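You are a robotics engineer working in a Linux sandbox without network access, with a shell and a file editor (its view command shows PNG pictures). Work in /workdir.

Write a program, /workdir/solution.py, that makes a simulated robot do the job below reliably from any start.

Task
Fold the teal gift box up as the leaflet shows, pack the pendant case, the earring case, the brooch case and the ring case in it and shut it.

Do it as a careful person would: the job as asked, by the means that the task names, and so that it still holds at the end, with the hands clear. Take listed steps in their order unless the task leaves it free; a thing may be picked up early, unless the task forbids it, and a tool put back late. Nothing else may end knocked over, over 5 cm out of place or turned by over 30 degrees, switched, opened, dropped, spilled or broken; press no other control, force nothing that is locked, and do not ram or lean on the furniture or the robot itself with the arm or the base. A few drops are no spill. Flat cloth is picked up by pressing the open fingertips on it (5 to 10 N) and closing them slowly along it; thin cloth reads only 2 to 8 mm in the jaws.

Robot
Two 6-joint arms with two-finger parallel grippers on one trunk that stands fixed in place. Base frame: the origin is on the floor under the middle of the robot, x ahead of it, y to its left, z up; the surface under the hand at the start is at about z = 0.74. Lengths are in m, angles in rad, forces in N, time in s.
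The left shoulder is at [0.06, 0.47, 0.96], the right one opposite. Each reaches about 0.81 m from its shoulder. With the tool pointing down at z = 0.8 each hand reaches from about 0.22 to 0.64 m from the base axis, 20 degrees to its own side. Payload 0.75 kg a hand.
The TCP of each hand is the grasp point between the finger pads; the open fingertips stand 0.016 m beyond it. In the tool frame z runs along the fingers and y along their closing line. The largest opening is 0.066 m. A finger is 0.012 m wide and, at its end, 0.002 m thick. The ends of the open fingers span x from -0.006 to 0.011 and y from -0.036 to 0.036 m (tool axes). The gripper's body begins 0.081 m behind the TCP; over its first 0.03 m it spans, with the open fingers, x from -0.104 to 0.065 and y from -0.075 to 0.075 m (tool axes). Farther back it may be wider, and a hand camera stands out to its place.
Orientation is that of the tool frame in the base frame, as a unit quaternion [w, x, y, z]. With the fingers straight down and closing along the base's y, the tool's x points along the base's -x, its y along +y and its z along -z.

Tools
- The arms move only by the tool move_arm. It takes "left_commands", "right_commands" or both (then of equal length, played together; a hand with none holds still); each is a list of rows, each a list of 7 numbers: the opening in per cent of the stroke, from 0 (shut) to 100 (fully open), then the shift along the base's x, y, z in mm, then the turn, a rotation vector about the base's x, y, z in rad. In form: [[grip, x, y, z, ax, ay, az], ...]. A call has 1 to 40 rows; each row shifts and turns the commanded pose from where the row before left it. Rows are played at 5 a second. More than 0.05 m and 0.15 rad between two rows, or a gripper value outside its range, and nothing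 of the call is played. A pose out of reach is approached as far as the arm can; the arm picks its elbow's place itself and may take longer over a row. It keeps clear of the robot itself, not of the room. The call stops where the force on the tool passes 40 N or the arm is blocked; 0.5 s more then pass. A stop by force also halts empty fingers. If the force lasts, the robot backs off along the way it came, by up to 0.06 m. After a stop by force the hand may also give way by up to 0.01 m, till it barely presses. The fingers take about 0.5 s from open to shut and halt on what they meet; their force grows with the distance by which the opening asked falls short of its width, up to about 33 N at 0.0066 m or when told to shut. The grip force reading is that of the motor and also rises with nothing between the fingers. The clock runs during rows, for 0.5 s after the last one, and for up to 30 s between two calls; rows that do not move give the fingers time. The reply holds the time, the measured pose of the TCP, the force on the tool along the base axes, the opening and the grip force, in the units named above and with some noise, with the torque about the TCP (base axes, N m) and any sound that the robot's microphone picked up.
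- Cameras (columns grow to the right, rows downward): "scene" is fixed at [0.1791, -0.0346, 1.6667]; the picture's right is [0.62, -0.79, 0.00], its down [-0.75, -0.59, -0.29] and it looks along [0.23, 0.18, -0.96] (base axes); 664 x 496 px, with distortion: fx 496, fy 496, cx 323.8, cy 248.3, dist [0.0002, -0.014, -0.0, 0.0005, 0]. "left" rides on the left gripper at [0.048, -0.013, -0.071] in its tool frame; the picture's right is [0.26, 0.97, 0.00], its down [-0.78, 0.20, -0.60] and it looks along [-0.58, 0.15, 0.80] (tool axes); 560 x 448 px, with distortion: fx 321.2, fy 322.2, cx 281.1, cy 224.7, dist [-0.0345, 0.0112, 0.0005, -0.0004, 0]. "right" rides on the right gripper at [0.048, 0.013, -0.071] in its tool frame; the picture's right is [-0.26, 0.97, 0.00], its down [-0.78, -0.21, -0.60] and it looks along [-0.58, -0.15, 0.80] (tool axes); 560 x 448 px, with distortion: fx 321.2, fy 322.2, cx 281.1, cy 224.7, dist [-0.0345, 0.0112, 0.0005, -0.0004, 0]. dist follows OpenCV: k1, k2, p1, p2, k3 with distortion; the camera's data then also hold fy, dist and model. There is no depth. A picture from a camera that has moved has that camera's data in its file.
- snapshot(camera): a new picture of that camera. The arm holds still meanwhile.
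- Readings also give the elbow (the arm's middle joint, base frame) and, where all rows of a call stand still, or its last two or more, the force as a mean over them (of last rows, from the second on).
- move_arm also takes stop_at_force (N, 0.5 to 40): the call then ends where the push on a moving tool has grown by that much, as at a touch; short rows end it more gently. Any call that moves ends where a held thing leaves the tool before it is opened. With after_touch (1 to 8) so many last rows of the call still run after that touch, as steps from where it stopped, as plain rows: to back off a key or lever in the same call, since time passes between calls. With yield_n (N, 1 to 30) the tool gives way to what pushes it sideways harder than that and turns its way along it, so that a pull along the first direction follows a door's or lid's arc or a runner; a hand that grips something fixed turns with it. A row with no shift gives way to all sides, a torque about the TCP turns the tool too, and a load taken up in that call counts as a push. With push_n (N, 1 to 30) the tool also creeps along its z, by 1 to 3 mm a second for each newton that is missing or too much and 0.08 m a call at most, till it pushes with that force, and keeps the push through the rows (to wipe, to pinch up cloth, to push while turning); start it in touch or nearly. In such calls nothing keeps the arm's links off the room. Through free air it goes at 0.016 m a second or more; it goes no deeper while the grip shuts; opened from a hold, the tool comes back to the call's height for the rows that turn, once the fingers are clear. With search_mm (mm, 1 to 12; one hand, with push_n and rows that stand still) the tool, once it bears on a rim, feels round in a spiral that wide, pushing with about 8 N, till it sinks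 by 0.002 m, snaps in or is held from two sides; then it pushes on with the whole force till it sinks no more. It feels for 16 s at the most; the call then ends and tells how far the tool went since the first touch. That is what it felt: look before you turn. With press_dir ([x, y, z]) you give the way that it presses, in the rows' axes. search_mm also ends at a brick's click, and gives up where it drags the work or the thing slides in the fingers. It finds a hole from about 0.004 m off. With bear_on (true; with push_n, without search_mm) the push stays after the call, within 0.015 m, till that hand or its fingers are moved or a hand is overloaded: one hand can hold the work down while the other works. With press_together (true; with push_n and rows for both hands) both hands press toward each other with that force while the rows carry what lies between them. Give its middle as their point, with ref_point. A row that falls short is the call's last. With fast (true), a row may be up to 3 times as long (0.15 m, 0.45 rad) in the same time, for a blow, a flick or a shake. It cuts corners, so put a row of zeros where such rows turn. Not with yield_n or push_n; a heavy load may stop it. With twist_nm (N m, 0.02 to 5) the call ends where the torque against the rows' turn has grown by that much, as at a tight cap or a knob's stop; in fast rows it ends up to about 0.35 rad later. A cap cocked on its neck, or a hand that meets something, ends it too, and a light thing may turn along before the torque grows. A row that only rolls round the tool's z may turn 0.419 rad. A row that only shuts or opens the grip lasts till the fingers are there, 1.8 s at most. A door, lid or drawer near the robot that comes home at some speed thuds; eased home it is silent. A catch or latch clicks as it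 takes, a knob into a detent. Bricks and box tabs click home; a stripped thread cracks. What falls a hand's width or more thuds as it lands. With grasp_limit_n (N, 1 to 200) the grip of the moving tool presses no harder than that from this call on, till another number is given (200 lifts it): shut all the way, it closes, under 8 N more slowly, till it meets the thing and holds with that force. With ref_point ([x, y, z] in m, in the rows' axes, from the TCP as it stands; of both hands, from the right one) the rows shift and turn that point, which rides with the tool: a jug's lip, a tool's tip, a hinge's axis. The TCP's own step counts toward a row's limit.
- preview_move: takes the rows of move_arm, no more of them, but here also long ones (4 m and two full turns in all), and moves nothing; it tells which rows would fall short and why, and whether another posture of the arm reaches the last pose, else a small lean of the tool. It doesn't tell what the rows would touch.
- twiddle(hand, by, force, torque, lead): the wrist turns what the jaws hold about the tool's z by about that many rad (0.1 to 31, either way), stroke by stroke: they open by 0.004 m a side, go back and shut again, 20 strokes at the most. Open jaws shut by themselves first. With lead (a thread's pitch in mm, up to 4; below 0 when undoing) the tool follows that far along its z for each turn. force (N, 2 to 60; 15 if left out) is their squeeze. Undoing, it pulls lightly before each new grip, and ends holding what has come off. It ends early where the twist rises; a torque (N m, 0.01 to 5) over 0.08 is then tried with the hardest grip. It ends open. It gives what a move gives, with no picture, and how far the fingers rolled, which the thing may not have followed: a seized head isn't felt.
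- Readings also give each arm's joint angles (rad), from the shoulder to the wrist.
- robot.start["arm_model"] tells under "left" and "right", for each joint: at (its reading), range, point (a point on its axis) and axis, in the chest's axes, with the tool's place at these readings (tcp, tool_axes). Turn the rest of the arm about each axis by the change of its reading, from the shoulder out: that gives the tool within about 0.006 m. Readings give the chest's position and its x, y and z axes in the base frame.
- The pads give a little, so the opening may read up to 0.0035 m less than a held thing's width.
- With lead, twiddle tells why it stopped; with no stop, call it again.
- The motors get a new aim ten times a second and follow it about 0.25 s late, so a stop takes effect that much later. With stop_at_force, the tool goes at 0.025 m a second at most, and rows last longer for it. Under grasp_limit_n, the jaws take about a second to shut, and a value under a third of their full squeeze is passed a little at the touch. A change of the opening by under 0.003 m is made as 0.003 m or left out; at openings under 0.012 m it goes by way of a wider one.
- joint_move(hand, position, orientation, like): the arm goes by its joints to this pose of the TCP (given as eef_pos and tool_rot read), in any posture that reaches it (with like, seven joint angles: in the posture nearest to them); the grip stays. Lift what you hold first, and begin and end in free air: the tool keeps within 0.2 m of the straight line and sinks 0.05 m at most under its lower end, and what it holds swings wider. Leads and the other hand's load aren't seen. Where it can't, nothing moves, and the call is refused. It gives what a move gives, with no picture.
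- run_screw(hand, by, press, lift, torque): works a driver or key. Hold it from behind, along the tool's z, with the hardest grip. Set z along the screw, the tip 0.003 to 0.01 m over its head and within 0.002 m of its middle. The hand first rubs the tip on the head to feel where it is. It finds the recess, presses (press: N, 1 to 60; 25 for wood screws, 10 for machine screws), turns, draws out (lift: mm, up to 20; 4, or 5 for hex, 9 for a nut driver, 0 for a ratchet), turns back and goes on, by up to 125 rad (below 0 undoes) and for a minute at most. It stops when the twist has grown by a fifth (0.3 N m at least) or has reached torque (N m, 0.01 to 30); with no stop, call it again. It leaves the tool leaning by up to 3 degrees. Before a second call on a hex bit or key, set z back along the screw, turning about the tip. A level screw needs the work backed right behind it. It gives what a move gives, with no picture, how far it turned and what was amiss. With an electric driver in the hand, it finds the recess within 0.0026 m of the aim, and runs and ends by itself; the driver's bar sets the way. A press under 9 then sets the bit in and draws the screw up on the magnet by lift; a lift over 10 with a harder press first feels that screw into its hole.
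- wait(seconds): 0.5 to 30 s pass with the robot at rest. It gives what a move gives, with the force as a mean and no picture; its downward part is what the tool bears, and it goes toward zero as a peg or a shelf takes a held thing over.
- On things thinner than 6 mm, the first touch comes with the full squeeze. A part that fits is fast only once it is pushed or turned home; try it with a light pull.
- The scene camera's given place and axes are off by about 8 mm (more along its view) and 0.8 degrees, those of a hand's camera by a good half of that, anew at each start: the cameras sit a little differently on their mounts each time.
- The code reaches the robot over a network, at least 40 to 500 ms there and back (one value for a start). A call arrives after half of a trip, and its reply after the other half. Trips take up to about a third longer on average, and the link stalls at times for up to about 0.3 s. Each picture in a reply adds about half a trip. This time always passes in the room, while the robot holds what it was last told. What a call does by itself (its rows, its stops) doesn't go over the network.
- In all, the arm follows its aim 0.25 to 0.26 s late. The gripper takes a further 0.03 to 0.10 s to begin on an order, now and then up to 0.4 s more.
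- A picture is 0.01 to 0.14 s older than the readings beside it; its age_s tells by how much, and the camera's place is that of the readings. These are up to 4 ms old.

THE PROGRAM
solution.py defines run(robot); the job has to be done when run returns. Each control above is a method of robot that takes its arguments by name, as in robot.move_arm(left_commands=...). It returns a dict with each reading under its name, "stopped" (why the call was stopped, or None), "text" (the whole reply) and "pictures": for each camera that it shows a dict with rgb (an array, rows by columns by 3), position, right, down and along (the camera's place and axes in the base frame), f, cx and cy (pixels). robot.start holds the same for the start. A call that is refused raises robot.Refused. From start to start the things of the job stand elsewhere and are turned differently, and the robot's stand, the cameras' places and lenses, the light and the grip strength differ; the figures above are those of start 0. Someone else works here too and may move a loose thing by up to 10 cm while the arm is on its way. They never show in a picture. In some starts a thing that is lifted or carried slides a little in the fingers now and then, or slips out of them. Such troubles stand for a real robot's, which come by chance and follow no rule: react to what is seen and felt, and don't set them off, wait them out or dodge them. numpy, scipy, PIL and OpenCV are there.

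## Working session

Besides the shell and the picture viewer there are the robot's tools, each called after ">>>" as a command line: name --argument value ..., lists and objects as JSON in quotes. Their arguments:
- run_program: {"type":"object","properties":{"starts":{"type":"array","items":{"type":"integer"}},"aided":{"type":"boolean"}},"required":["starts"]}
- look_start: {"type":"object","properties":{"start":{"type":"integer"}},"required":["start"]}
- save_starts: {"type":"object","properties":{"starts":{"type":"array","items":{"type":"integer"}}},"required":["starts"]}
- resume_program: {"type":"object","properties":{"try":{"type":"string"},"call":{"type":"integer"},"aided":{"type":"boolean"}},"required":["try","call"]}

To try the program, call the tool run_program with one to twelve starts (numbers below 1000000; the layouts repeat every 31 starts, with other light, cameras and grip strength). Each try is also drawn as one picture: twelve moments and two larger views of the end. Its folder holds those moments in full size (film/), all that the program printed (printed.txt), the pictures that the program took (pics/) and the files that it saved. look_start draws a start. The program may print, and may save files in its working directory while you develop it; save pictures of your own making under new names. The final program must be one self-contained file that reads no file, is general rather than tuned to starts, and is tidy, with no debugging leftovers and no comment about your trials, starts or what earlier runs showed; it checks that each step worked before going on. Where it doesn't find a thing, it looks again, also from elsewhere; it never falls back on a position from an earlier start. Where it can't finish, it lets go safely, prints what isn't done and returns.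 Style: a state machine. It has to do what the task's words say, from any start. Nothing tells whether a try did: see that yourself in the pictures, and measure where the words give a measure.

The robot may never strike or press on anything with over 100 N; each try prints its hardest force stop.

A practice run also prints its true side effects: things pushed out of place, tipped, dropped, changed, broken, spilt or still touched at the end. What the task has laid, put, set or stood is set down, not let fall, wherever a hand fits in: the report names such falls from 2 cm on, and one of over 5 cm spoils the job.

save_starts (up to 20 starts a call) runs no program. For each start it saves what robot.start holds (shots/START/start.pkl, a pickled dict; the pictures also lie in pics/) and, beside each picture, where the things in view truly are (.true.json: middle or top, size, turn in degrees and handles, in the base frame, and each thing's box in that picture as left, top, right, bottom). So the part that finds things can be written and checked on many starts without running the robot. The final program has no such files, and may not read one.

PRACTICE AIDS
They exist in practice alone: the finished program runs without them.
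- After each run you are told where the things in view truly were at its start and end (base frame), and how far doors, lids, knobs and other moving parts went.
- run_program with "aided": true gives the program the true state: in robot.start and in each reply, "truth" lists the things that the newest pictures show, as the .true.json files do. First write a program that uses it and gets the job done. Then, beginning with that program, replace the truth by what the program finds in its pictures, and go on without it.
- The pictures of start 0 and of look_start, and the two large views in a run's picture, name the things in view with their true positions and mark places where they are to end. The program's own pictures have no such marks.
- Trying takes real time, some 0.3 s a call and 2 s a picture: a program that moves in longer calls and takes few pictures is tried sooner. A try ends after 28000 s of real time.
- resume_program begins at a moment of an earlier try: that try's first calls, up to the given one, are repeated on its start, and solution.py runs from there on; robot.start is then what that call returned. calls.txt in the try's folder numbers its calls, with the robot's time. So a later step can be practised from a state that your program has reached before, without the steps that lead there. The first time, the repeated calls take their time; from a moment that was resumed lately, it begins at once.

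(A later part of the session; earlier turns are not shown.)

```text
truly, at the end (base frame, m): teal gift box middle [0.33, 0.093, 0.741], turned -49.0 degrees; polishing cloth middle [0.458, -0.397, 0.756], its own corners [[0.374, -0.363, 0.741], [0.354, -0.445, 0.742], [0.524, -0.395, 0.741], [0.495, -0.272, 0.741]], 32% lying open; folded work t-shirt middle [0.422, 0.591, 0.769], turned -89.0 degrees; folded work t-shirt middle [0.428, 0.583, 0.749], turned -91.0 degrees; teal gift box left lid wing middle [0.28, 0.155, 0.772], turned to 97.5 degrees (shut 90.0, open 0.0); teal gift box left side middle [0.272, 0.158, 0.762], turned to 89.0 degrees (shut 90.0, open 0.0); teal gift box back wall middle [0.381, 0.138, 0.762], turned to 86.4 degrees (shut 90.0, open 0.0); order tray middle [0.335, -0.115, 0.744], turned 71.0 degrees; teal gift box lid middle [0.336, 0.098, 0.787], turned to 88.8 degrees (shut 90.0, open 0.0); teal gift box lid flap middle [0.289, 0.056, 0.776], turned to 89.0 degrees (shut 90.0, open 0.0); teal gift box wall top middle [0.282, 0.05, 0.782], turned to 88.8 degrees (shut 90.0, open 0.0); teal gift box inner wall middle [0.285, 0.053, 0.762], turned to 90.2 degrees (shut 90.0, open 0.0); teal gift box front wall middle [0.28, 0.048, 0.762], turned to 89.2 degrees (shut 90.0, open 0.0); teal gift box right side middle [0.387, 0.028, 0.762], turned to 89.0 degrees (shut 90.0, open 0.0)
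truly, parts that move: teal gift box front wall turns from 90 (shut) to 0 (open) degrees: -0 at the start, -0.6 to 100 on the way, 89.2 at the end; teal gift box wall top turns from 90 (shut) to 0 (open) degrees: -0 at the start, -0.2 to 88.9 on the way, 88.8 at the end; teal gift box right side turns from 90 (shut) to 0 (open) degrees: 0 at the start, 0 to 144 on the way, 89 at the end; teal gift box right front ear turns from 90 (shut) to 0 (open) degrees: -0 at the start, -22.2 to 149.2 on the way, 89.5 at the end; teal gift box inner wall turns from 90 (shut) to 0 (open) degrees: 0 at the start, -1.2 to 126.5 on the way, 90.2 at the end; teal gift box back wall turns from 90 (shut) to 0 (open) degrees: -0 at the start, -0.4 to 90.7 on the way, 86.4 at the end; teal gift box left side turns from 90 (shut) to 0 (open) degrees: 0 at the start, 0 to 139.4 on the way, 89 at the end; teal gift box left front ear turns from 90 (shut) to 0 (open) degrees: -0 at the start, -6.7 to 151.2 on the way, 89.5 at the end
The box is folded, packed and shut.

start 21: the program ran to its end; ended at 947 s after 451 calls; force stops 3, the hardest at 47 N; side effects: none; picture: runs/080_start21/film.png
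truly, at the start (base frame, m): teal gift box middle [0.378, 0.123, 0.741], turned -117.0 degrees; pendant case middle [0.566, -0.16, 0.752], turned 169.0 degrees; teal gift box inside top [0.379, 0.122, 0.743], turned -117.0 degrees; earring case middle [0.487, -0.139, 0.752], turned 159.0 degrees; brooch case middle [0.545, -0.237, 0.752], turned 162.0 degrees; ring case middle [0.466, -0.216, 0.752], turned 173.0 degrees; order tray middle [0.517, -0.188, 0.744], turned 165.0 degrees; polishing cloth middle [0.508, -0.447, 0.756], its own corners [[0.424, -0.413, 0.741], [0.404, -0.495, 0.742], [0.574, -0.445, 0.741], [0.545, -0.322, 0.741]], 32% lying open; teal gift box right front ear middle [0.251, 0.068, 0.741], turned to -0.0 degrees (shut 90.0, open 0.0); teal gift box right side middle [0.33, 0.028, 0.741], turned to 0.0 degrees (shut 90.0, open 0.0); teal gift box front wall middle [0.3, 0.162, 0.741], turned to -0.0 degrees (shut 90.0, open 0.0); teal gift box right lid wing middle [0.487, -0.04, 0.741], turned to 0.0 degrees (shut 90.0, open 0.0); teal gift box wall top middle [0.279, 0.173, 0.741], turned to -0.0 degrees (shut 90.0, open 0.0); teal gift box right back ear middle [0.407, -0.01, 0.741], turned to 0.0 degrees (shut 90.0, open 0.0); teal gift box inner wall middle [0.259, 0.183, 0.741], turned to -0.0 degrees (shut 90.0, open 0.0); teal gift box back wall middle [0.455, 0.084, 0.741], turned to -0.0 degrees (shut 90.0, open 0.0)
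truly, at the end (base frame, m): teal gift box middle [0.42, 0.075, 0.741], turned -89.0 degrees; pendant case middle [0.566, -0.16, 0.752], turned 169.0 degrees; teal gift box inside top [0.422, 0.075, 0.743], turned -89.0 degrees; earring case middle [0.487, -0.139, 0.752], turned 159.0 degrees; brooch case middle [0.545, -0.237, 0.752], turned 162.0 degrees; ring case middle [0.466, -0.216, 0.752], turned 173.0 degrees; folded work t-shirt middle [0.472, 0.541, 0.769], turned -89.0 degrees; polishing cloth middle [0.508, -0.447, 0.756], its own corners [[0.424, -0.413, 0.741], [0.404, -0.495, 0.742], [0.574, -0.445, 0.741], [0.545, -0.322, 0.741]], 32% lying open; folded work t-shirt middle [0.478, 0.533, 0.749], turned -91.0 degrees; teal gift box left side middle [0.418, 0.164, 0.762], turned to 83.0 degrees (shut 90.0, open 0.0); order tray middle [0.517, -0.188, 0.744], turned 165.0 degrees; teal gift box left back ear middle [0.484, 0.143, 0.764], turned to 84.9 degrees (shut 90.0, open 0.0); teal gift box inner wall middle [0.338, 0.074, 0.793], turned to 70.1 degrees (shut 90.0, open 0.0); teal gift box wall top middle [0.326, 0.074, 0.776], turned to 12.5 degrees (shut 90.0, open 0.0); teal gift box front wall middle [0.341, 0.074, 0.757], turned to 50.6 degrees (shut 90.0, open 0.0); teal gift box left lid wing middle [0.589, 0.175, 0.742], turned to 0.2 degrees (shut 90.0, open 0.0)
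truly, parts that move: teal gift box right front ear turns from 90 (shut) to 0 (open) degrees: -0 at the start, -23.1 to 151.2 on the way, 87.2 at the end; teal gift box right side turns from 90 (shut) to 0 (open) degrees: 0 at the start, 0 to 144.3 on the way, 79.6 at the end; teal gift box front wall turns from 90 (shut) to 0 (open) degrees: -0 at the start, -0.3 to 91.6 on the way, 50.6 at the end; teal gift box right lid wing turns from 90 (shut) to 0 (open) degrees: 0 at the start, 0 to 1.5 on the way, 1.4 at the end; teal gift box wall top turns from 90 (shut) to 0 (open) degrees: -0 at the start, -0.3 to 34.3 on the way, 12.5 at the end; teal gift box right back ear turns from 90 (shut) to 0 (open) degrees: 0 at the start, -23.1 to 149.3 on the way, 85.9 at the end; teal gift box inner wall turns from 90 (shut) to 0 (open) degrees: -0 at the start, -1.2 to 123 on the way, 70.1 at the end; teal gift box back wall turns from 90 (shut) to 0 (open) degrees: -0 at the start, -0.8 to 0.5 on the way, 0 at the end
Not done: folding the box, packing the pendant case, packing the earring case, packing the brooch case, packing the ring case, shutting the lid (it did not work to fold the inner wall down).

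start 22: the program ran to its end; ended at 915 s after 358 calls; force stops 0; side effects: none; picture: runs/080_start22/film.png
truly, at the start (base frame, m): teal gift box middle [0.454, 0.251, 0.741], turned 3.0 degrees; pendant case middle [0.343, -0.019, 0.752], turned -78.0 degrees; teal gift box inside top [0.454, 0.253, 0.743], turned 3.0 degrees; earring case middle [0.354, -0.1, 0.752], turned -88.0 degrees; brooch case middle [0.422, -0.008, 0.752], turned -85.0 degrees; ring case middle [0.433, -0.089, 0.752], turned -74.0 degrees; teal gift box left side middle [0.348, 0.246, 0.741], turned to 0.0 degrees (shut 90.0, open 0.0); teal gift box left back ear middle [0.344, 0.332, 0.741], turned to 0.0 degrees (shut 90.0, open 0.0); teal gift box left front ear middle [0.352, 0.158, 0.741], turned to -0.0 degrees (shut 90.0, open 0.0); teal gift box back wall middle [0.45, 0.338, 0.741], turned to -0.0 degrees (shut 90.0, open 0.0); teal gift box front wall middle [0.459, 0.165, 0.741], turned to -0.0 degrees (shut 90.0, open 0.0); teal gift box wall top middle [0.46, 0.141, 0.741], turned to -0.0 degrees (shut 90.0, open 0.0); teal gift box inner wall middle [0.461, 0.118, 0.741], turned to 0.0 degrees (shut 90.0, open 0.0); teal gift box left lid wing middle [0.349, 0.417, 0.741], turned to 0.0 degrees (shut 90.0, open 0.0); order tray middle [0.388, -0.053, 0.744], turned -82.0 degrees; teal gift box lid middle [0.446, 0.419, 0.741], turned to 0.0 degrees (shut 90.0, open 0.0)
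truly, at the end (base frame, m): teal gift box middle [0.365, 0.214, 0.742], turned 7.0 degrees; pendant case middle [0.343, -0.019, 0.752], turned -78.0 degrees; teal gift box inside top [0.365, 0.216, 0.743], turned 7.0 degrees; earring case middle [0.354, -0.1, 0.752], turned -88.0 degrees; brooch case middle [0.422, -0.008, 0.752], turned -85.0 degrees; ring case middle [0.433, -0.089, 0.752], turned -74.0 degrees; teal gift box lid middle [0.346, 0.381, 0.742], turned to 0.1 degrees (shut 90.0, open 0.0); teal gift box lid flap middle [0.337, 0.458, 0.742], turned to 0.0 degrees (shut 90.0, open 0.0); teal gift box right lid wing middle [0.442, 0.395, 0.742], turned to 0.3 degrees (shut 90.0, open 0.0); teal gift box back wall middle [0.355, 0.3, 0.742], turned to -0.1 degrees (shut 90.0, open 0.0); teal gift box left back ear middle [0.291, 0.271, 0.764], turned to 86.7 degrees (shut 90.0, open 0.0); teal gift box right back ear middle [0.425, 0.286, 0.765], turned to 86.3 degrees (shut 90.0, open 0.0); polishing cloth middle [0.458, -0.297, 0.756], its own corners [[0.374, -0.263, 0.741], [0.354, -0.345, 0.742], [0.524, -0.295, 0.741], [0.495, -0.172, 0.741]], 32% lying open; teal gift box left side middle [0.276, 0.204, 0.762], turned to 82.0 degrees (shut 90.0, open 0.0); teal gift box right side middle [0.454, 0.224, 0.761], turned to 80.0 degrees (shut 90.0, open 0.0); teal gift box left front ear middle [0.308, 0.143, 0.765], turned to 87.6 degrees (shut 90.0, open 0.0)
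truly, parts that move: teal gift box left side turns from 90 (shut) to 0 (open) degrees: 0 at the start, 0 to 141.9 on the way, 82 at the end; teal gift box left back ear turns from 90 (shut) to 0 (open) degrees: 0 at the start, -12.2 to 151.1 on the way, 86.7 at the end; teal gift box left front ear turns from 90 (shut) to 0 (open) degrees: -0 at the start, -1.3 to 152.2 on the way, 87.6 at the end; teal gift box back wall turns from 90 (shut) to 0 (open) degrees: -0 at the start, -0.4 to 0.4 on the way, -0.1 at the end; teal gift box front wall turns from 90 (shut) to 0 (open) degrees: -0 at the start, -1.8 to 80.6 on the way, 33.1 at the end; teal gift box wall top turns from 90 (shut) to 0 (open) degrees: -0 at the start, -0.4 to 29.4 on the way, 10.1 at the end; teal gift box inner wall turns from 90 (shut) to 0 (open) degrees: 0 at the start, -1.2 to 100.8 on the way, 47.9 at the end; teal gift box left lid wing turns from 90 (shut) to 0 (open) degrees: 0 at the start, 0 to 0.3 on the way, 0.3 at the end
Not done: folding the box, packing the pendant case, packing the earring case, packing the brooch case, packing the ring case, shutting the lid (no hand finds a way to fold the inner wall down).

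start 23: the program ran to its end; ended at 1155 s after 524 calls; force stops 3, the hardest at 40 N; side effects: none; picture: runs/080_start23/film.png
truly, at the start (base frame, m): teal gift box middle [0.402, 0.128, 0.741], turned -123.0 degrees; pendant case middle [0.419, -0.164, 0.752], turned -89.0 degrees; teal gift box inside top [0.403, 0.127, 0.743], turned -123.0 degrees; earring case middle [0.415, -0.245, 0.752], turned -99.0 degrees; brooch case middle [0.499, -0.167, 0.752], turned -96.0 degrees; ring case middle [0.495, -0.249, 0.752], turned -85.0 degrees; order tray middle [0.457, -0.205, 0.744], turned -93.0 degrees; teal gift box right side middle [0.344, 0.038, 0.741], turned to 0.0 degrees (shut 90.0, open 0.0); teal gift box right front ear middle [0.27, 0.087, 0.741], turned to -0.0 degrees (shut 90.0, open 0.0); teal gift box front wall middle [0.329, 0.175, 0.741], turned to -0.0 degrees (shut 90.0, open 0.0); teal gift box right back ear middle [0.416, -0.008, 0.741], turned to 0.0 degrees (shut 90.0, open 0.0); teal gift box wall top middle [0.309, 0.188, 0.741], turned to -0.0 degrees (shut 90.0, open 0.0); teal gift box back wall middle [0.474, 0.081, 0.741], turned to -0.0 degrees (shut 90.0, open 0.0); teal gift box inner wall middle [0.29, 0.2, 0.741], turned to 0.0 degrees (shut 90.0, open 0.0); teal gift box left side middle [0.459, 0.218, 0.741], turned to 0.0 degrees (shut 90.0, open 0.0); teal gift box right lid wing middle [0.492, -0.046, 0.741], turned to 0.0 degrees (shut 90.0, open 0.0)
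truly, at the end (base frame, m): teal gift box middle [0.404, 0.028, 0.741], turned -91.0 degrees; pendant case middle [0.419, -0.164, 0.752], turned -89.0 degrees; teal gift box inside top [0.406, 0.028, 0.743], turned -91.0 degrees; earring case middle [0.415, -0.245, 0.752], turned -99.0 degrees; brooch case middle [0.499, -0.167, 0.752], turned -96.0 degrees; ring case middle [0.495, -0.249, 0.752], turned -85.0 degrees; folded work t-shirt middle [0.422, 0.541, 0.769], turned -89.0 degrees; polishing cloth middle [0.458, -0.447, 0.756], its own corners [[0.374, -0.413, 0.741], [0.354, -0.495, 0.742], [0.524, -0.445, 0.741], [0.495, -0.322, 0.741]], 32% lying open; folded work t-shirt middle [0.428, 0.534, 0.749], turned -91.0 degrees; order tray middle [0.457, -0.205, 0.744], turned -93.0 degrees; teal gift box left side middle [0.406, 0.117, 0.762], turned to 83.0 degrees (shut 90.0, open 0.0); teal gift box left front ear middle [0.341, 0.094, 0.764], turned to 86.6 degrees (shut 90.0, open 0.0); teal gift box right front ear middle [0.324, -0.06, 0.769], turned to 52.8 degrees (shut 90.0, open 0.0); teal gift box right side middle [0.402, -0.074, 0.754], turned to 39.4 degrees (shut 90.0, open 0.0); teal gift box left back ear middle [0.471, 0.093, 0.764], turned to 85.2 degrees (shut 90.0, open 0.0); teal gift box inner wall middle [0.301, 0.03, 0.795], turned to 19.4 degrees (shut 90.0, open 0.0)
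truly, parts that move: teal gift box right side turns from 90 (shut) to 0 (open) degrees: 0 at the start, 0 to 143.6 on the way, 39.4 at the end; teal gift box right front ear turns from 90 (shut) to 0 (open) degrees: -0 at the start, -21.2 to 152.5 on the way, 52.8 at the end; teal gift box front wall turns from 90 (shut) to 0 (open) degrees: -0 at the start, -0.7 to 90.2 on the way, 45.9 at the end; teal gift box right back ear turns from 90 (shut) to 0 (open) degrees: 0 at the start, -21.2 to 147.4 on the way, 85 at the end; teal gift box wall top turns from 90 (shut) to 0 (open) degrees: -0 at the start, -1.5 to 34.7 on the way, 10.7 at the end; teal gift box back wall turns from 90 (shut) to 0 (open) degrees: -0 at the start, -1.1 to 1.1 on the way, 0 at the end; teal gift box inner wall turns from 90 (shut) to 0 (open) degrees: 0 at the start, -3.5 to 97.5 on the way, 19.4 at the end; teal gift box left side turns from 90 (shut) to 0 (open) degrees: 0 at the start, 0 to 143.4 on the way, 83 at the end
Not done: folding the box, packing the pendant case, packing the earring case, packing the brooch case, packing the ring case, shutting the lid (it did not work to stand the right side upright).

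start 25: the program ran to its end; ended at 1593 s after 710 calls; force stops 1, the hardest at 40 N; side effects: none; picture: runs/080_start25/film.png
truly, at the start (base frame, m): teal gift box middle [0.345, 0.156, 0.741], turned -69.0 degrees; pendant case middle [0.459, -0.072, 0.752], turned -154.0 degrees; teal gift box inside top [0.346, 0.157, 0.743], turned -69.0 degrees; earring case middle [0.383, -0.102, 0.752], turned -164.0 degrees; brooch case middle [0.488, -0.146, 0.752], turned -161.0 degrees; ring case middle [0.412, -0.176, 0.752], turned -150.0 degrees; teal gift box right side middle [0.383, 0.057, 0.741], turned to 0.0 degrees (shut 90.0, open 0.0); teal gift box front wall middle [0.264, 0.125, 0.741], turned to -0.0 degrees (shut 90.0, open 0.0); teal gift box right front ear middle [0.301, 0.025, 0.741], turned to -0.0 degrees (shut 90.0, open 0.0); teal gift box wall top middle [0.242, 0.116, 0.741], turned to -0.0 degrees (shut 90.0, open 0.0); teal gift box inner wall middle [0.221, 0.108, 0.741], turned to 0.0 degrees (shut 90.0, open 0.0); order tray middle [0.436, -0.124, 0.744], turned -158.0 degrees; teal gift box back wall middle [0.425, 0.188, 0.741], turned to -0.0 degrees (shut 90.0, open 0.0); teal gift box right back ear middle [0.463, 0.088, 0.741], turned to 0.0 degrees (shut 90.0, open 0.0); teal gift box left side middle [0.306, 0.256, 0.741], turned to 0.0 degrees (shut 90.0, open 0.0); teal gift box left front ear middle [0.224, 0.224, 0.741], turned to -0.0 degrees (shut 90.0, open 0.0)
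truly, at the end (base frame, m): teal gift box middle [0.398, 0.079, 0.741], turned 0.0 degrees; teal gift box inside top [0.398, 0.08, 0.743], turned 0.0 degrees; polishing cloth middle [0.458, -0.397, 0.756], its own corners [[0.374, -0.363, 0.741], [0.354, -0.445, 0.742], [0.524, -0.395, 0.741], [0.495, -0.272, 0.741]], 32% lying open; folded work t-shirt middle [0.421, 0.593, 0.769], turned -89.0 degrees; folded work t-shirt middle [0.427, 0.586, 0.749], turned -92.0 degrees; teal gift box left back ear middle [0.334, 0.142, 0.761], turned to 89.4 degrees (shut 90.0, open 0.0); teal gift box back wall middle [0.398, 0.146, 0.762], turned to 87.1 degrees (shut 90.0, open 0.0); order tray middle [0.436, -0.124, 0.744], turned -158.0 degrees; teal gift box left lid wing middle [0.318, 0.083, 0.764], turned to 96.9 degrees (shut 90.0, open 0.0); teal gift box lid middle [0.398, 0.086, 0.779], turned to 95.5 degrees (shut 90.0, open 0.0); teal gift box left side middle [0.312, 0.078, 0.762], turned to 89.6 degrees (shut 90.0, open 0.0); teal gift box right lid wing middle [0.479, 0.084, 0.764], turned to 94.5 degrees (shut 90.0, open 0.0); teal gift box right side middle [0.485, 0.079, 0.762], turned to 89.6 degrees (shut 90.0, open 0.0); teal gift box lid flap middle [0.398, 0.023, 0.76], turned to 84.0 degrees (shut 90.0, open 0.0); teal gift box wall top middle [0.398, 0.015, 0.782], turned to 83.2 degrees (shut 90.0, open 0.0); teal gift box inner wall middle [0.398, 0.019, 0.763], turned to 95.7 degrees (shut 90.0, open 0.0)
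truly, parts that move: teal gift box right side turns from 90 (shut) to 0 (open) degrees: 0 at the start, 0 to 143.3 on the way, 89.6 at the end; teal gift box front wall turns from 90 (shut) to 0 (open) degrees: -0 at the start, -0.3 to 90.8 on the way, 89.3 at the end; teal gift box right front ear turns from 90 (shut) to 0 (open) degrees: -0 at the start, -20.4 to 147.3 on the way, 89.5 at the end; teal gift box wall top turns from 90 (shut) to 0 (open) degrees: -0 at the start, -0.5 to 83.6 on the way, 83.2 at the end; teal gift box inner wall turns from 90 (shut) to 0 (open) degrees: 0 at the start, -1.2 to 127.6 on the way, 95.7 at the end; teal gift box back wall turns from 90 (shut) to 0 (open) degrees: -0 at the start, -0.5 to 90.8 on the way, 87.1 at the end; teal gift box right back ear turns from 90 (shut) to 0 (open) degrees: 0 at the start, -20.3 to 145.4 on the way, 89.3 at the end; teal gift box left side turns from 90 (shut) to 0 (open) degrees: 0 at the start, 0 to 140.3 on the way, 89.6 at the end
The box is folded, packed and shut.

start 27: the program ran to its end; ended at 1808 s after 710 calls; force stops 2, the hardest at 40 N; side effects: none; picture: runs/080_start27/film.png
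truly, at the start (base frame, m): teal gift box middle [0.335, 0.157, 0.741], turned -68.0 degrees; pendant case middle [0.433, -0.097, 0.752], turned 170.0 degrees; teal gift box inside top [0.337, 0.158, 0.743], turned -68.0 degrees; earring case middle [0.354, -0.076, 0.752], turned 160.0 degrees; brooch case middle [0.414, -0.174, 0.752], turned 163.0 degrees; ring case middle [0.334, -0.154, 0.752], turned 174.0 degrees; teal gift box front wall middle [0.255, 0.124, 0.741], turned to -0.0 degrees (shut 90.0, open 0.0); teal gift box back wall middle [0.416, 0.19, 0.741], turned to -0.0 degrees (shut 90.0, open 0.0); teal gift box right side middle [0.375, 0.058, 0.741], turned to 0.0 degrees (shut 90.0, open 0.0); teal gift box wall top middle [0.233, 0.116, 0.741], turned to -0.0 degrees (shut 90.0, open 0.0); teal gift box left side middle [0.295, 0.256, 0.741], turned to 0.0 degrees (shut 90.0, open 0.0); teal gift box inner wall middle [0.212, 0.107, 0.741], turned to -0.0 degrees (shut 90.0, open 0.0); teal gift box right front ear middle [0.294, 0.025, 0.741], turned to -0.0 degrees (shut 90.0, open 0.0); teal gift box right back ear middle [0.455, 0.091, 0.741], turned to 0.0 degrees (shut 90.0, open 0.0); teal gift box left front ear middle [0.213, 0.222, 0.741], turned to -0.0 degrees (shut 90.0, open 0.0); order tray middle [0.385, -0.126, 0.744], turned 166.0 degrees
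truly, at the end (base frame, m): teal gift box middle [0.334, 0.072, 0.741], turned -14.0 degrees; teal gift box inside top [0.334, 0.073, 0.743], turned -14.0 degrees; polishing cloth middle [0.458, -0.397, 0.756], its own corners [[0.374, -0.363, 0.741], [0.354, -0.445, 0.742], [0.524, -0.395, 0.741], [0.495, -0.272, 0.741]], 32% lying open; folded work t-shirt middle [0.422, 0.591, 0.769], turned -89.0 degrees; folded work t-shirt middle [0.428, 0.583, 0.749], turned -91.0 degrees; teal gift box left back ear middle [0.288, 0.149, 0.761], turned to 89.3 degrees (shut 90.0, open 0.0); teal gift box back wall middle [0.351, 0.137, 0.762], turned to 87.0 degrees (shut 90.0, open 0.0); order tray middle [0.37, -0.142, 0.744], turned 160.0 degrees; teal gift box left lid wing middle [0.258, 0.096, 0.765], turned to 97.0 degrees (shut 90.0, open 0.0); teal gift box lid middle [0.336, 0.078, 0.78], turned to 94.7 degrees (shut 90.0, open 0.0); teal gift box left side middle [0.25, 0.093, 0.762], turned to 89.6 degrees (shut 90.0, open 0.0); teal gift box right lid wing middle [0.412, 0.057, 0.765], turned to 100.1 degrees (shut 90.0, open 0.0); teal gift box right side middle [0.418, 0.05, 0.762], turned to 89.6 degrees (shut 90.0, open 0.0); teal gift box lid flap middle [0.32, 0.018, 0.762], turned to 84.7 degrees (shut 90.0, open 0.0); teal gift box wall top middle [0.318, 0.01, 0.782], turned to 88.2 degrees (shut 90.0, open 0.0); teal gift box inner wall middle [0.319, 0.014, 0.762], turned to 90.8 degrees (shut 90.0, open 0.0)
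truly, parts that move: teal gift box front wall turns from 90 (shut) to 0 (open) degrees: -0 at the start, -1.1 to 90.7 on the way, 89.2 at the end; teal gift box back wall turns from 90 (shut) to 0 (open) degrees: -0 at the start, -0.4 to 90.6 on the way, 87 at the end; teal gift box right side turns from 90 (shut) to 0 (open) degrees: 0 at the start, 0 to 142.6 on the way, 89.6 at the end; teal gift box wall top turns from 90 (shut) to 0 (open) degrees: -0 at the start, -0.3 to 90.6 on the way, 88.2 at the end; teal gift box left side turns from 90 (shut) to 0 (open) degrees: 0 at the start, 0 to 135.4 on the way, 89.6 at the end; teal gift box inner wall turns from 90 (shut) to 0 (open) degrees: -0 at the start, -1.2 to 123.3 on the way, 90.8 at the end; teal gift box right front ear turns from 90 (shut) to 0 (open) degrees: -0 at the start, -18.4 to 147.2 on the way, 89.5 at the end; teal gift box right back ear turns from 90 (shut) to 0 (open) degrees: 0 at the start, -18.3 to 145.4 on the way, 89.3 at the end
The box is folded, packed and shut.

start 29: the program ran to its end; ended at 2100 s after 882 calls; force stops 1, the hardest at 40 N; side effects: none; picture: runs/080_start29/film.png
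truly, at the start (base frame, m): teal gift box middle [0.405, 0.148, 0.741], turned -66.0 degrees; pendant case middle [0.403, -0.123, 0.752], turned -80.0 degrees; teal gift box inside top [0.407, 0.148, 0.743], turned -66.0 degrees; earring case middle [0.412, -0.205, 0.752], turned -90.0 degrees; brooch case middle [0.483, -0.115, 0.752], turned -87.0 degrees; ring case middle [0.491, -0.197, 0.752], turned -76.0 degrees; teal gift box front wall middle [0.326, 0.113, 0.741], turned to -0.0 degrees (shut 90.0, open 0.0); teal gift box wall top middle [0.305, 0.104, 0.741], turned to -0.0 degrees (shut 90.0, open 0.0); order tray middle [0.447, -0.159, 0.744], turned -84.0 degrees; teal gift box inner wall middle [0.283, 0.094, 0.741], turned to 0.0 degrees (shut 90.0, open 0.0); teal gift box left front ear middle [0.282, 0.21, 0.741], turned to -0.0 degrees (shut 90.0, open 0.0); teal gift box left side middle [0.363, 0.245, 0.741], turned to 0.0 degrees (shut 90.0, open 0.0); teal gift box right front ear middle [0.367, 0.015, 0.741], turned to -0.0 degrees (shut 90.0, open 0.0); teal gift box right side middle [0.448, 0.05, 0.741], turned to 0.0 degrees (shut 90.0, open 0.0); teal gift box back wall middle [0.485, 0.183, 0.741], turned to -0.0 degrees (shut 90.0, open 0.0); teal gift box left back ear middle [0.442, 0.28, 0.741], turned to 0.0 degrees (shut 90.0, open 0.0)
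truly, at the end (base frame, m): teal gift box middle [0.366, 0.128, 0.741], turned -37.0 degrees; teal gift box inside top [0.367, 0.129, 0.743], turned -37.0 degrees; polishing cloth middle [0.508, -0.397, 0.756], its own corners [[0.424, -0.363, 0.741], [0.404, -0.445, 0.742], [0.574, -0.395, 0.741], [0.545, -0.272, 0.741]], 32% lying open; teal gift box left back ear middle [0.353, 0.217, 0.761], turned to 89.3 degrees (shut 90.0, open 0.0); folded work t-shirt middle [0.472, 0.591, 0.769], turned -89.0 degrees; folded work t-shirt middle [0.478, 0.583, 0.749], turned -91.0 degrees; teal gift box left lid wing middle [0.305, 0.18, 0.765], turned to 97.8 degrees (shut 90.0, open 0.0); teal gift box left side middle [0.297, 0.18, 0.762], turned to 89.6 degrees (shut 90.0, open 0.0); teal gift box back wall middle [0.407, 0.182, 0.762], turned to 87.0 degrees (shut 90.0, open 0.0); teal gift box lid middle [0.37, 0.134, 0.78], turned to 94.3 degrees (shut 90.0, open 0.0); order tray middle [0.447, -0.159, 0.744], turned -84.0 degrees; teal gift box left front ear middle [0.279, 0.114, 0.762], turned to 89.5 degrees (shut 90.0, open 0.0); teal gift box wall top middle [0.328, 0.077, 0.782], turned to 84.9 degrees (shut 90.0, open 0.0); teal gift box lid flap middle [0.333, 0.084, 0.763], turned to 85.1 degrees (shut 90.0, open 0.0); teal gift box inner wall middle [0.33, 0.08, 0.762], turned to 94.0 degrees (shut 90.0, open 0.0); teal gift box front wall middle [0.326, 0.075, 0.762], turned to 89.3 degrees (shut 90.0, open 0.0)
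truly, parts that move: teal gift box front wall turns from 90 (shut) to 0 (open) degrees: -0 at the start, -2.3 to 90.7 on the way, 89.3 at the end; teal gift box wall top turns from 90 (shut) to 0 (open) degrees: -0 at the start, -4 to 86.2 on the way, 84.9 at the end; teal gift box inner wall turns from 90 (shut) to 0 (open) degrees: 0 at the start, -1.1 to 124.5 on the way, 94 at the end; teal gift box left front ear turns from 90 (shut) to 0 (open) degrees: -0 at the start, -6.7 to 153.1 on the way, 89.5 at the end; teal gift box left side turns from 90 (shut) to 0 (open) degrees: 0 at the start, 0 to 139.4 on the way, 89.6 at the end; teal gift box right front ear turns from 90 (shut) to 0 (open) degrees: -0 at the start, -17.1 to 147.7 on the way, 89.5 at the end; teal gift box right side turns from 90 (shut) to 0 (open) degrees: 0 at the start, 0 to 142.1 on the way, 89.6 at the end; teal gift box back wall turns from 90 (shut) to 0 (open) degrees: -0 at the start, -0.6 to 90.6 on the way, 87 at the end
The box is folded, packed and shut.
```

```bash
cd /workdir; cat L; cat LG; for s in 10 18 22; do echo == $s; tail -n 28 runs/080_start$s/log.txt | cut -c1-210; done
```

```text
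#!/bin/bash
# L [from] [to] [run-glob]: full log of the last run, short lines
d=$(ls -d /workdir/runs/${3:-*} | tail -1)
awk -v a=${1:-0} -v b=${2:-9999} '{n=($1=="!")?$2+0:$1+0} (n>=a && n<=b) || $1=="END" || $1 !~ /^[0-9!]/' $d/log.txt | grep -v "== choose" | sed -E 's/ T [0-9]+ [-0-9]+ 74[12]//; s/ +/ /g' | cut -c1-${W:-170}
#!/bin/bash
# LG [run-glob] [from] [to]: condensed log
d=$(ls -d /workdir/runs/${1:-*} | tail -1)
awk -v a=${2:-0} -v b=${3:-9999} '($1+0>=a && $1+0<=b) || $1=="END" || $1 !~ /^[0-9!]/' $d/log.txt | grep -vE "== choose| case " | grep -vE "^ *[0-9]+   ([fh] |grip|both)" | grep -vE "look . ok [0-9/]+ [0-9.]+ B [-0-9]+ [-0-9]+ y[-0-9.]+   \|[^O]*$" | cut -c1-200
== 10
387  look r ok 225/359 0.95 B 400 113 y-68.1 Rs 85 ['Rs 81(8,5)'] | T 397 112 741 y-68 t0 Rs 83 OFF [('RF', 76, '85'), ('RB', 94, '86'), ('top', 78, '11'), ('in', 129, '1')]
387 == choose t=828 cpu=68 wall=01:12:56
387 PLAN 5s fold the inner wall down right 0.09 [-0.015, 0.559, -0.262, -1.0] [([-94, 4, 41], [0.0, 0.0, 0.0, 1.0]), ([-72, -59, 62], [0.785, -1.833, 3.142])] 2 [414.8  83.1 -48.1]
389  look s ok 281/405 0.84 B 400 113 y-68.1   | T 397 112 741 y-68 t0 fr 34 top 11 in 1? Ls 82 Rs 83? LF 87 RF 85? OFF [('top', 76, '11')]
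389 PLAN 5s fold the inner wall down right 0.09 [-0.015, 0.559, -0.262, -1.0] [([-94, 4, 41], [0.0, 0.0, 0.0, 1.0]), ([-72, -59, 62], [0.785, -1.833, 3.142])] 2 [414.7  83.1 -48.1]
391  look l ok 73/75 0.99 B 399 111 y-68.0   | T 397 112 741 y-68 t0 fr 34 top 11 in 1 Ls 82 Rs 83? LF 87 RF 85 OFF [('RF', 76, '85'), ('RB', 94, '86'), ('top', 77, '11'), ('in', 131, '1')]
392   f [33, 77, 131] l [-89   1  22] miss [0.5 1.1 0.8] F [1 1 2] w 38.0 | T 397 112 741 y-68 t0 fr 34 top 11 in 1 Ls 82 Rs 83? LF 87 RF 85
393   grip 15 l [-91   0  19] miss [-0.9 -0.1 -1.5] F [-2  0  4] w 2.4 | T 395 115 741 y-68 t0 fr 34 top 11 in 1 Ls 90 Rs 83? LF 87 RF 85
395   grip 200 l [-54 -26  21] miss [-1.7  0.3 -0.6] F [-3 -1  1] w 30.4 | T 409 88 742 y-49 t0 fr 34 top 11 in 1 Ls 82 Rs 83? LF 87 RF 85
398  look l ok 151/190 0.98 B 413 88 y-48.5   | T 409 88 742 y-49 t0 fr 34 top 11 in 1 Ls 82 Rs 83 LF 87 RF 85 OFF [('top', 77, '11'), ('in', 130, '1')]
398 == choose t=856 cpu=79 wall=01:13:25
398 PLAN 1s fold the inner wall down right 0.11 [-0.015, 0.559, -0.262, -1.0] [([-93, 4, 41], [0.0, 0.0, 0.0, 1.0]), ([-72, -59, 62], [0.785, -1.833, 3.142])]  
400  look l ok 99/101 0.99 B 413 87 y-48.7   | T 409 88 742 y-49 t0 fr 34 top 11 in 1 Ls 82 Rs 83? LF 87 RF 85 OFF [('top', 77, '11'), ('in', 130, '1')]
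406   f [33, 77, 130] l [-92   0  27] miss [0.8 0.1 1.2] F [1 0 2] w 20.8 | T 409 88 742 y-49 t0 fr 34 top 11 in 1 Ls 82 Rs 83? LF 87 RF 85
407   grip 18 l [-93   0  25] miss [ 0.5 -0.   0.1] F [0 1 6] w 2.0 | T 406 92 741 y-49 t0 fr 34 top 11 in 1 Ls 89 Rs 83? LF 87 RF 85
408   f [33, 77, 130] l [-93   0  25] miss [0.6 0.1 0. ] F [ 0  1 15] w 2.0 | T 406 92 741 y-49 t0 fr 34 top 11 in 1 Ls 89 Rs 83? LF 87 RF 85
410  look r FAIL 2/26 0.98 B 413 87 y-48.7   | T 406 92 741 y-49 t0 fr 30 top 11 in 1 Ls 90 Rs 83 LF 87 RF 85 OFF [('Ls', 80, '90'), ('top', 77, '11'), ('in', 130, '1')]
411  look s FAIL 27/89 0.89 B 413 87 y-48.7   | T 406 92 741 y-49 t0 fr 30 top 11 in 1 Ls 90 Rs 83? LF 87 RF 85 OFF [('Ls', 80, '90'), ('top', 77, '11'), ('in', 130, '1')]
411 TROUBLE the box is not to be seen
415   grip 200 r [  20 -131   23] miss [-0.3 -0.9 -2.1] F [-1  2  0] w 66.0 | T 406 92 741 y-49 t0 fr 34 top 11 in 1 Ls 90 Rs 83? LF 87 RF 85
418   grip 200 l [-92   0  25] miss [ 0.9 -0.4  0.1] F [ 3  0 -1] w 20.8 | T 406 92 741 y-49 t0 fr 34 top 10 in 1 Ls 82 Rs 83? LF 87 RF 85
423  look s ok 271/363 0.92 B 410 93 y-48.8   | T 406 92 741 y-49 t0 fr 34? top 10? in 1? Ls 82 Rs 83? LF 87 RF 85? 
425  look r ok 283/335 0.96 B 407 92 y-48.9 fr 33 in 152 ['fr 33(28,0) in 12(1,4)'] | T 406 92 741 y-49 t0 fr 34 top 10 in 1 Ls 82 Rs 83 LF 87 RF 85 OFF [('top', 43, '10'), ('in', 152, '1')]
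425 == choose t=894 cpu=83 wall=01:14:04
425 PLAN 5s fold the inner wall down right 0.02 [-0.03, 0.559, -0.262, 1.0] [([-93, 10, 41], [0.0, 0.0, 0.384, 1.0]), ([-73, -61, 61], [0.96, -2.094, 3.142])]  
425 GIVE UP it did not work to fold the inner wall down
428   grip 200 r [ -23 -206  128] miss [ 0.7 -1.  -1.9] F [-1  5  0] w 66.0 | T 406 92 741 y-49 t0 fr 34 top 10 in 1 Ls 82 Rs 83 LF 87 RF 85
END 432 {'fold the inner wall down': 5, 'stand the right side upright': 3} ['the box is not to be seen', 'the box is not to be seen', 'the box is not to be seen', 'the box is not to be seen', 'the box is not to
== 18
364   f [36, 12, 42] l [ -29 -103   43] miss [0.5 0.6 1.9] F [ 4 -5 -2] w 0.0 | T 332 247 742 y2 t0 fr 30 top 8 in 45 Ls 82 Rs 81 LF 87 RF 85
365   grip 200 l [ -30 -102   43] miss [-0.3  2.   1.7] F [ 3 -3 -3] w 26.0 | T 332 241 742 y3 t0 fr 30 top 8 in 44 Ls 82 Rs 81 LF 87 RF 85
368  look l ok 217/232 0.95 B 332 238 y2.2 in 129 fr 37 ['in 129(0,19) fr 39(10,0)'] | T 332 241 742 y3 t0 fr 30 top 8 in 45 Ls 82 Rs 81 LF 87 RF 85 OFF [('fr', 37, '30'), ('top', 82, '8'), ('in', 129, '45')]
371  look r ok 404/425 0.95 B 332 238 y2.1 in 37 fr 30 ['in 36(11,12) fr 30(30,0)'] | T 332 241 742 y3 t0 fr 30? top 8 in 45 Ls 82? Rs 81? LF 87 RF 85? OFF [('top', 15, '8'), ('in', 37, '45')]
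371 == choose t=863 cpu=117 wall=01:14:16
371 TROUBLE no hand finds a way to fold the inner wall down
374   grip 200 r [ -54 -144  207] miss [-0.1 -0.1 -0.1] F [ 0  1 -1] w 66.0 | T 332 241 742 y3 t0 fr 30? top 8 in 45 Ls 82? Rs 81? LF 87 RF 85?
379  look s ok 280/329 0.96 B 333 239 y2.1   | T 332 241 742 y3 t0 fr 30? top 8? in 45? Ls 82 Rs 81 LF 87? RF 85? 
381  look l ok 195/219 0.99 B 332 237 y2.2 in 39 fr 30 ['in 39(16,0) fr 39(1,1)'] | T 332 241 742 y3 t0 fr 30 top 8? in 45 Ls 82 Rs 81 LF 87 RF 85 
381 == choose t=887 cpu=127 wall=01:14:50
381 TROUBLE no hand finds a way to fold the inner wall down
384   grip 200 l [ 21  47 122] miss [-0.2 -0.2 -1.1] F [ 3 -1 -1] w 66.0 | T 332 241 742 y3 t0 fr 30 top 8? in 45 Ls 82 Rs 81 LF 87 RF 85
389  look s ok 293/339 0.96 B 333 239 y2.2   | T 332 241 742 y3 t0 fr 30? top 8? in 45? Ls 82 Rs 81 LF 87? RF 85? 
391  look l ok 199/221 0.98 B 332 237 y2.3 in 39 fr 29 ['in 39(17,0) fr 39(1,2)'] | T 332 241 742 y3 t0 fr 30 top 8? in 45 Ls 82 Rs 81 LF 87 RF 85 
391 == choose t=911 cpu=137 wall=01:15:24
391 TROUBLE no hand finds a way to fold the inner wall down
394   grip 200 l [ 22  48 122] miss [-0.5 -0.5 -1.4] F [ 2 -2 -2] w 66.0 | T 332 241 742 y3 t0 fr 30 top 8? in 45 Ls 82 Rs 81 LF 87 RF 85
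399  look s ok 291/338 0.96 B 333 239 y2.2   | T 332 241 742 y3 t0 fr 30? top 8? in 45? Ls 82 Rs 81 LF 87? RF 85? 
401  look l ok 196/220 0.99 B 332 237 y2.2 in 42 fr 30 ['in 42(9,0) fr 30(5,0)'] | T 332 241 742 y3 t0 fr 30 top 8? in 45 Ls 82 Rs 81 LF 87 RF 85 
401 == choose t=934 cpu=147 wall=01:15:57
401 TROUBLE no hand finds a way to fold the inner wall down
404   grip 200 l [ 22  48 121] miss [-0.2  0.3 -1.6] F [ 3 -2 -1] w 66.0 | T 332 241 742 y3 t0 fr 30 top 8? in 45 Ls 82 Rs 81 LF 87 RF 85
409  look s ok 284/330 0.96 B 333 239 y2.2   | T 332 241 742 y3 t0 fr 30? top 8? in 45? Ls 82 Rs 81 LF 87? RF 85? 
411  look l ok 198/221 0.99 B 332 237 y2.3 in 39 fr 29 ['in 39(17,0) fr 39(2,1)'] | T 332 241 742 y3 t0 fr 30 top 8? in 45 Ls 82 Rs 81 LF 87 RF 85 
411 == choose t=958 cpu=156 wall=01:16:21
411 GIVE UP no hand finds a way to fold the inner wall down
414   grip 200 l [ 22  48 121] miss [-0.4  0.  -1.4] F [ 2 -3 -1] w 66.0 | T 332 241 742 y3 t0 fr 30 top 8? in 45 Ls 82 Rs 81 LF 87 RF 85
END 418 {'crease the inner wall': 2} ['no hand can slide the box', 'no hand finds a way to fold the inner wall down', 'no hand finds a way to fold the inner wall down', 'no hand finds a way to fold the inner wa
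== 22
305   f [0, 12, 92] l [ -33 -113   13] miss [-3.2 -2.1 -1.5] F [-1  1 27] w 2.0 | T 366 208 769 y6 t24 fr 22 top 4 in 100 Ls 82 Rs 80 LF 88 RF 86
307   f [36, 12, 42] l [ -33 -107   44] miss [-2.5 -3.9  1.5] F [ 2 -6 -3] w 1.6 | T 365 214 745 y7 t1 fr 31 top 10 in 48 Ls 82 Rs 80 LF 88 RF 86
308   grip 200 l [ -33 -108   45] miss [-3.  -4.   2.4] F [ 2 -4 -3] w 25.6 | T 365 214 742 y7 t0 fr 33 top 10 in 48 Ls 82 Rs 80 LF 88 RF 86
311  look l ok 293/326 0.91 B 359 216 y6.7 in 37 fr 30 ['in 36(9,0) fr 36(20,0)'] | T 365 214 742 y7 t0 fr 33 top 10 in 48 Ls 82 Rs 80 LF 88 RF 86 OFF [('top', 23, '10'), ('in', 37, '48')]
311 == choose t=813 cpu=84 wall=01:12:16
311 TROUBLE no hand finds a way to fold the inner wall down
314   grip 200 l [-106 -145   90] miss [-2.  -0.4 -1.4] F [ 0  0 -2] w 65.6 | T 365 214 742 y7 t0 fr 33 top 10 in 48 Ls 82 Rs 80 LF 88 RF 86
319  look s ok 267/318 0.87 B 359 216 y6.7   | T 365 214 742 y7 t0 fr 33? top 10? in 48? Ls 82 Rs 80 LF 88? RF 86? 
321  look l ok 151/167 0.95 B 358 216 y6.8 in 49 fr 28 ['in 57(25,30) fr 18(19,8)'] | T 365 214 742 y7 t0 fr 33 top 10 in 48 Ls 82 Rs 80 LF 88 RF 86 
321 == choose t=835 cpu=91 wall=01:12:36
321 TROUBLE no hand finds a way to fold the inner wall down
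324   grip 200 l [-114  -56  169] miss [-0.5 -2.5  0.5] F [ 2 -1 -1] w 65.6 | T 365 214 742 y7 t0 fr 33 top 10 in 48 Ls 82 Rs 80 LF 88 RF 86
329  look s ok 298/356 0.89 B 360 217 y6.7   | T 365 214 742 y7 t0 fr 33? top 10? in 48? Ls 82 Rs 80 LF 88? RF 86? 
331  look l ok 151/164 0.96 B 358 216 y6.7 in 46 fr 30 ['in 45(24,0) fr 30(23,0)'] | T 365 214 742 y7 t0 fr 33 top 10 in 48 Ls 82 Rs 80 LF 88 RF 86 OFF [('top', 16, '10')]
331 == choose t=855 cpu=98 wall=01:12:55
331 TROUBLE no hand finds a way to fold the inner wall down
334   grip 200 l [-113  -55  169] miss [ 0.9 -2.6  0.5] F [ 1  0 -1] w 65.6 | T 365 214 742 y7 t0 fr 33 top 10 in 48 Ls 82 Rs 80 LF 88 RF 86
339  look s ok 276/333 0.89 B 360 217 y6.7   | T 365 214 742 y7 t0 fr 33? top 10? in 48? Ls 82 Rs 80 LF 88? RF 86? OFF [('LB', 93, '87')]
341  look l ok 148/161 0.95 B 358 216 y6.8 in 50 fr 28 ['in 57(26,17) fr 18(21,13)'] | T 365 214 742 y7 t0 fr 33 top 10 in 48 Ls 82 Rs 80 LF 88 RF 86 OFF [('LB', 94, '87')]
341 == choose t=876 cpu=106 wall=01:13:19
341 TROUBLE no hand finds a way to fold the inner wall down
344   grip 200 l [-113  -56  168] miss [ 0.2 -2.1  0.4] F [ 2 -1 -1] w 65.6 | T 365 214 742 y7 t0 fr 33 top 10 in 48 Ls 82 Rs 80 LF 88 RF 86
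349  look s ok 302/363 0.89 B 360 217 y6.7   | T 365 214 742 y7 t0 fr 33? top 10? in 48? Ls 82 Rs 80 LF 88? RF 86? OFF [('LB', 93, '87')]
351  look l ok 147/159 0.95 B 358 216 y6.7 in 47 fr 29 ['in 45(22,0) fr 30(22,0)'] | T 365 214 742 y7 t0 fr 33 top 10 in 48 Ls 82 Rs 80 LF 88 RF 86 OFF [('LB', 94, '87'), ('top', 16, '10')]
351 == choose t=898 cpu=113 wall=01:13:48
351 GIVE UP no hand finds a way to fold the inner wall down
354   grip 200 l [-113  -55  171] miss [ 0.5 -2.6  0.9] F [ 2 -2  0] w 65.6 | T 365 214 742 y7 t0 fr 33 top 10 in 48 Ls 82 Rs 80 LF 88 RF 86
END 358 {} ['no hand finds a way to fold the inner wall down', 'no hand finds a way to fold the inner wall down', 'no hand finds a way to fold the inner wall down', 'no hand finds a way to fold the inner wall d
```

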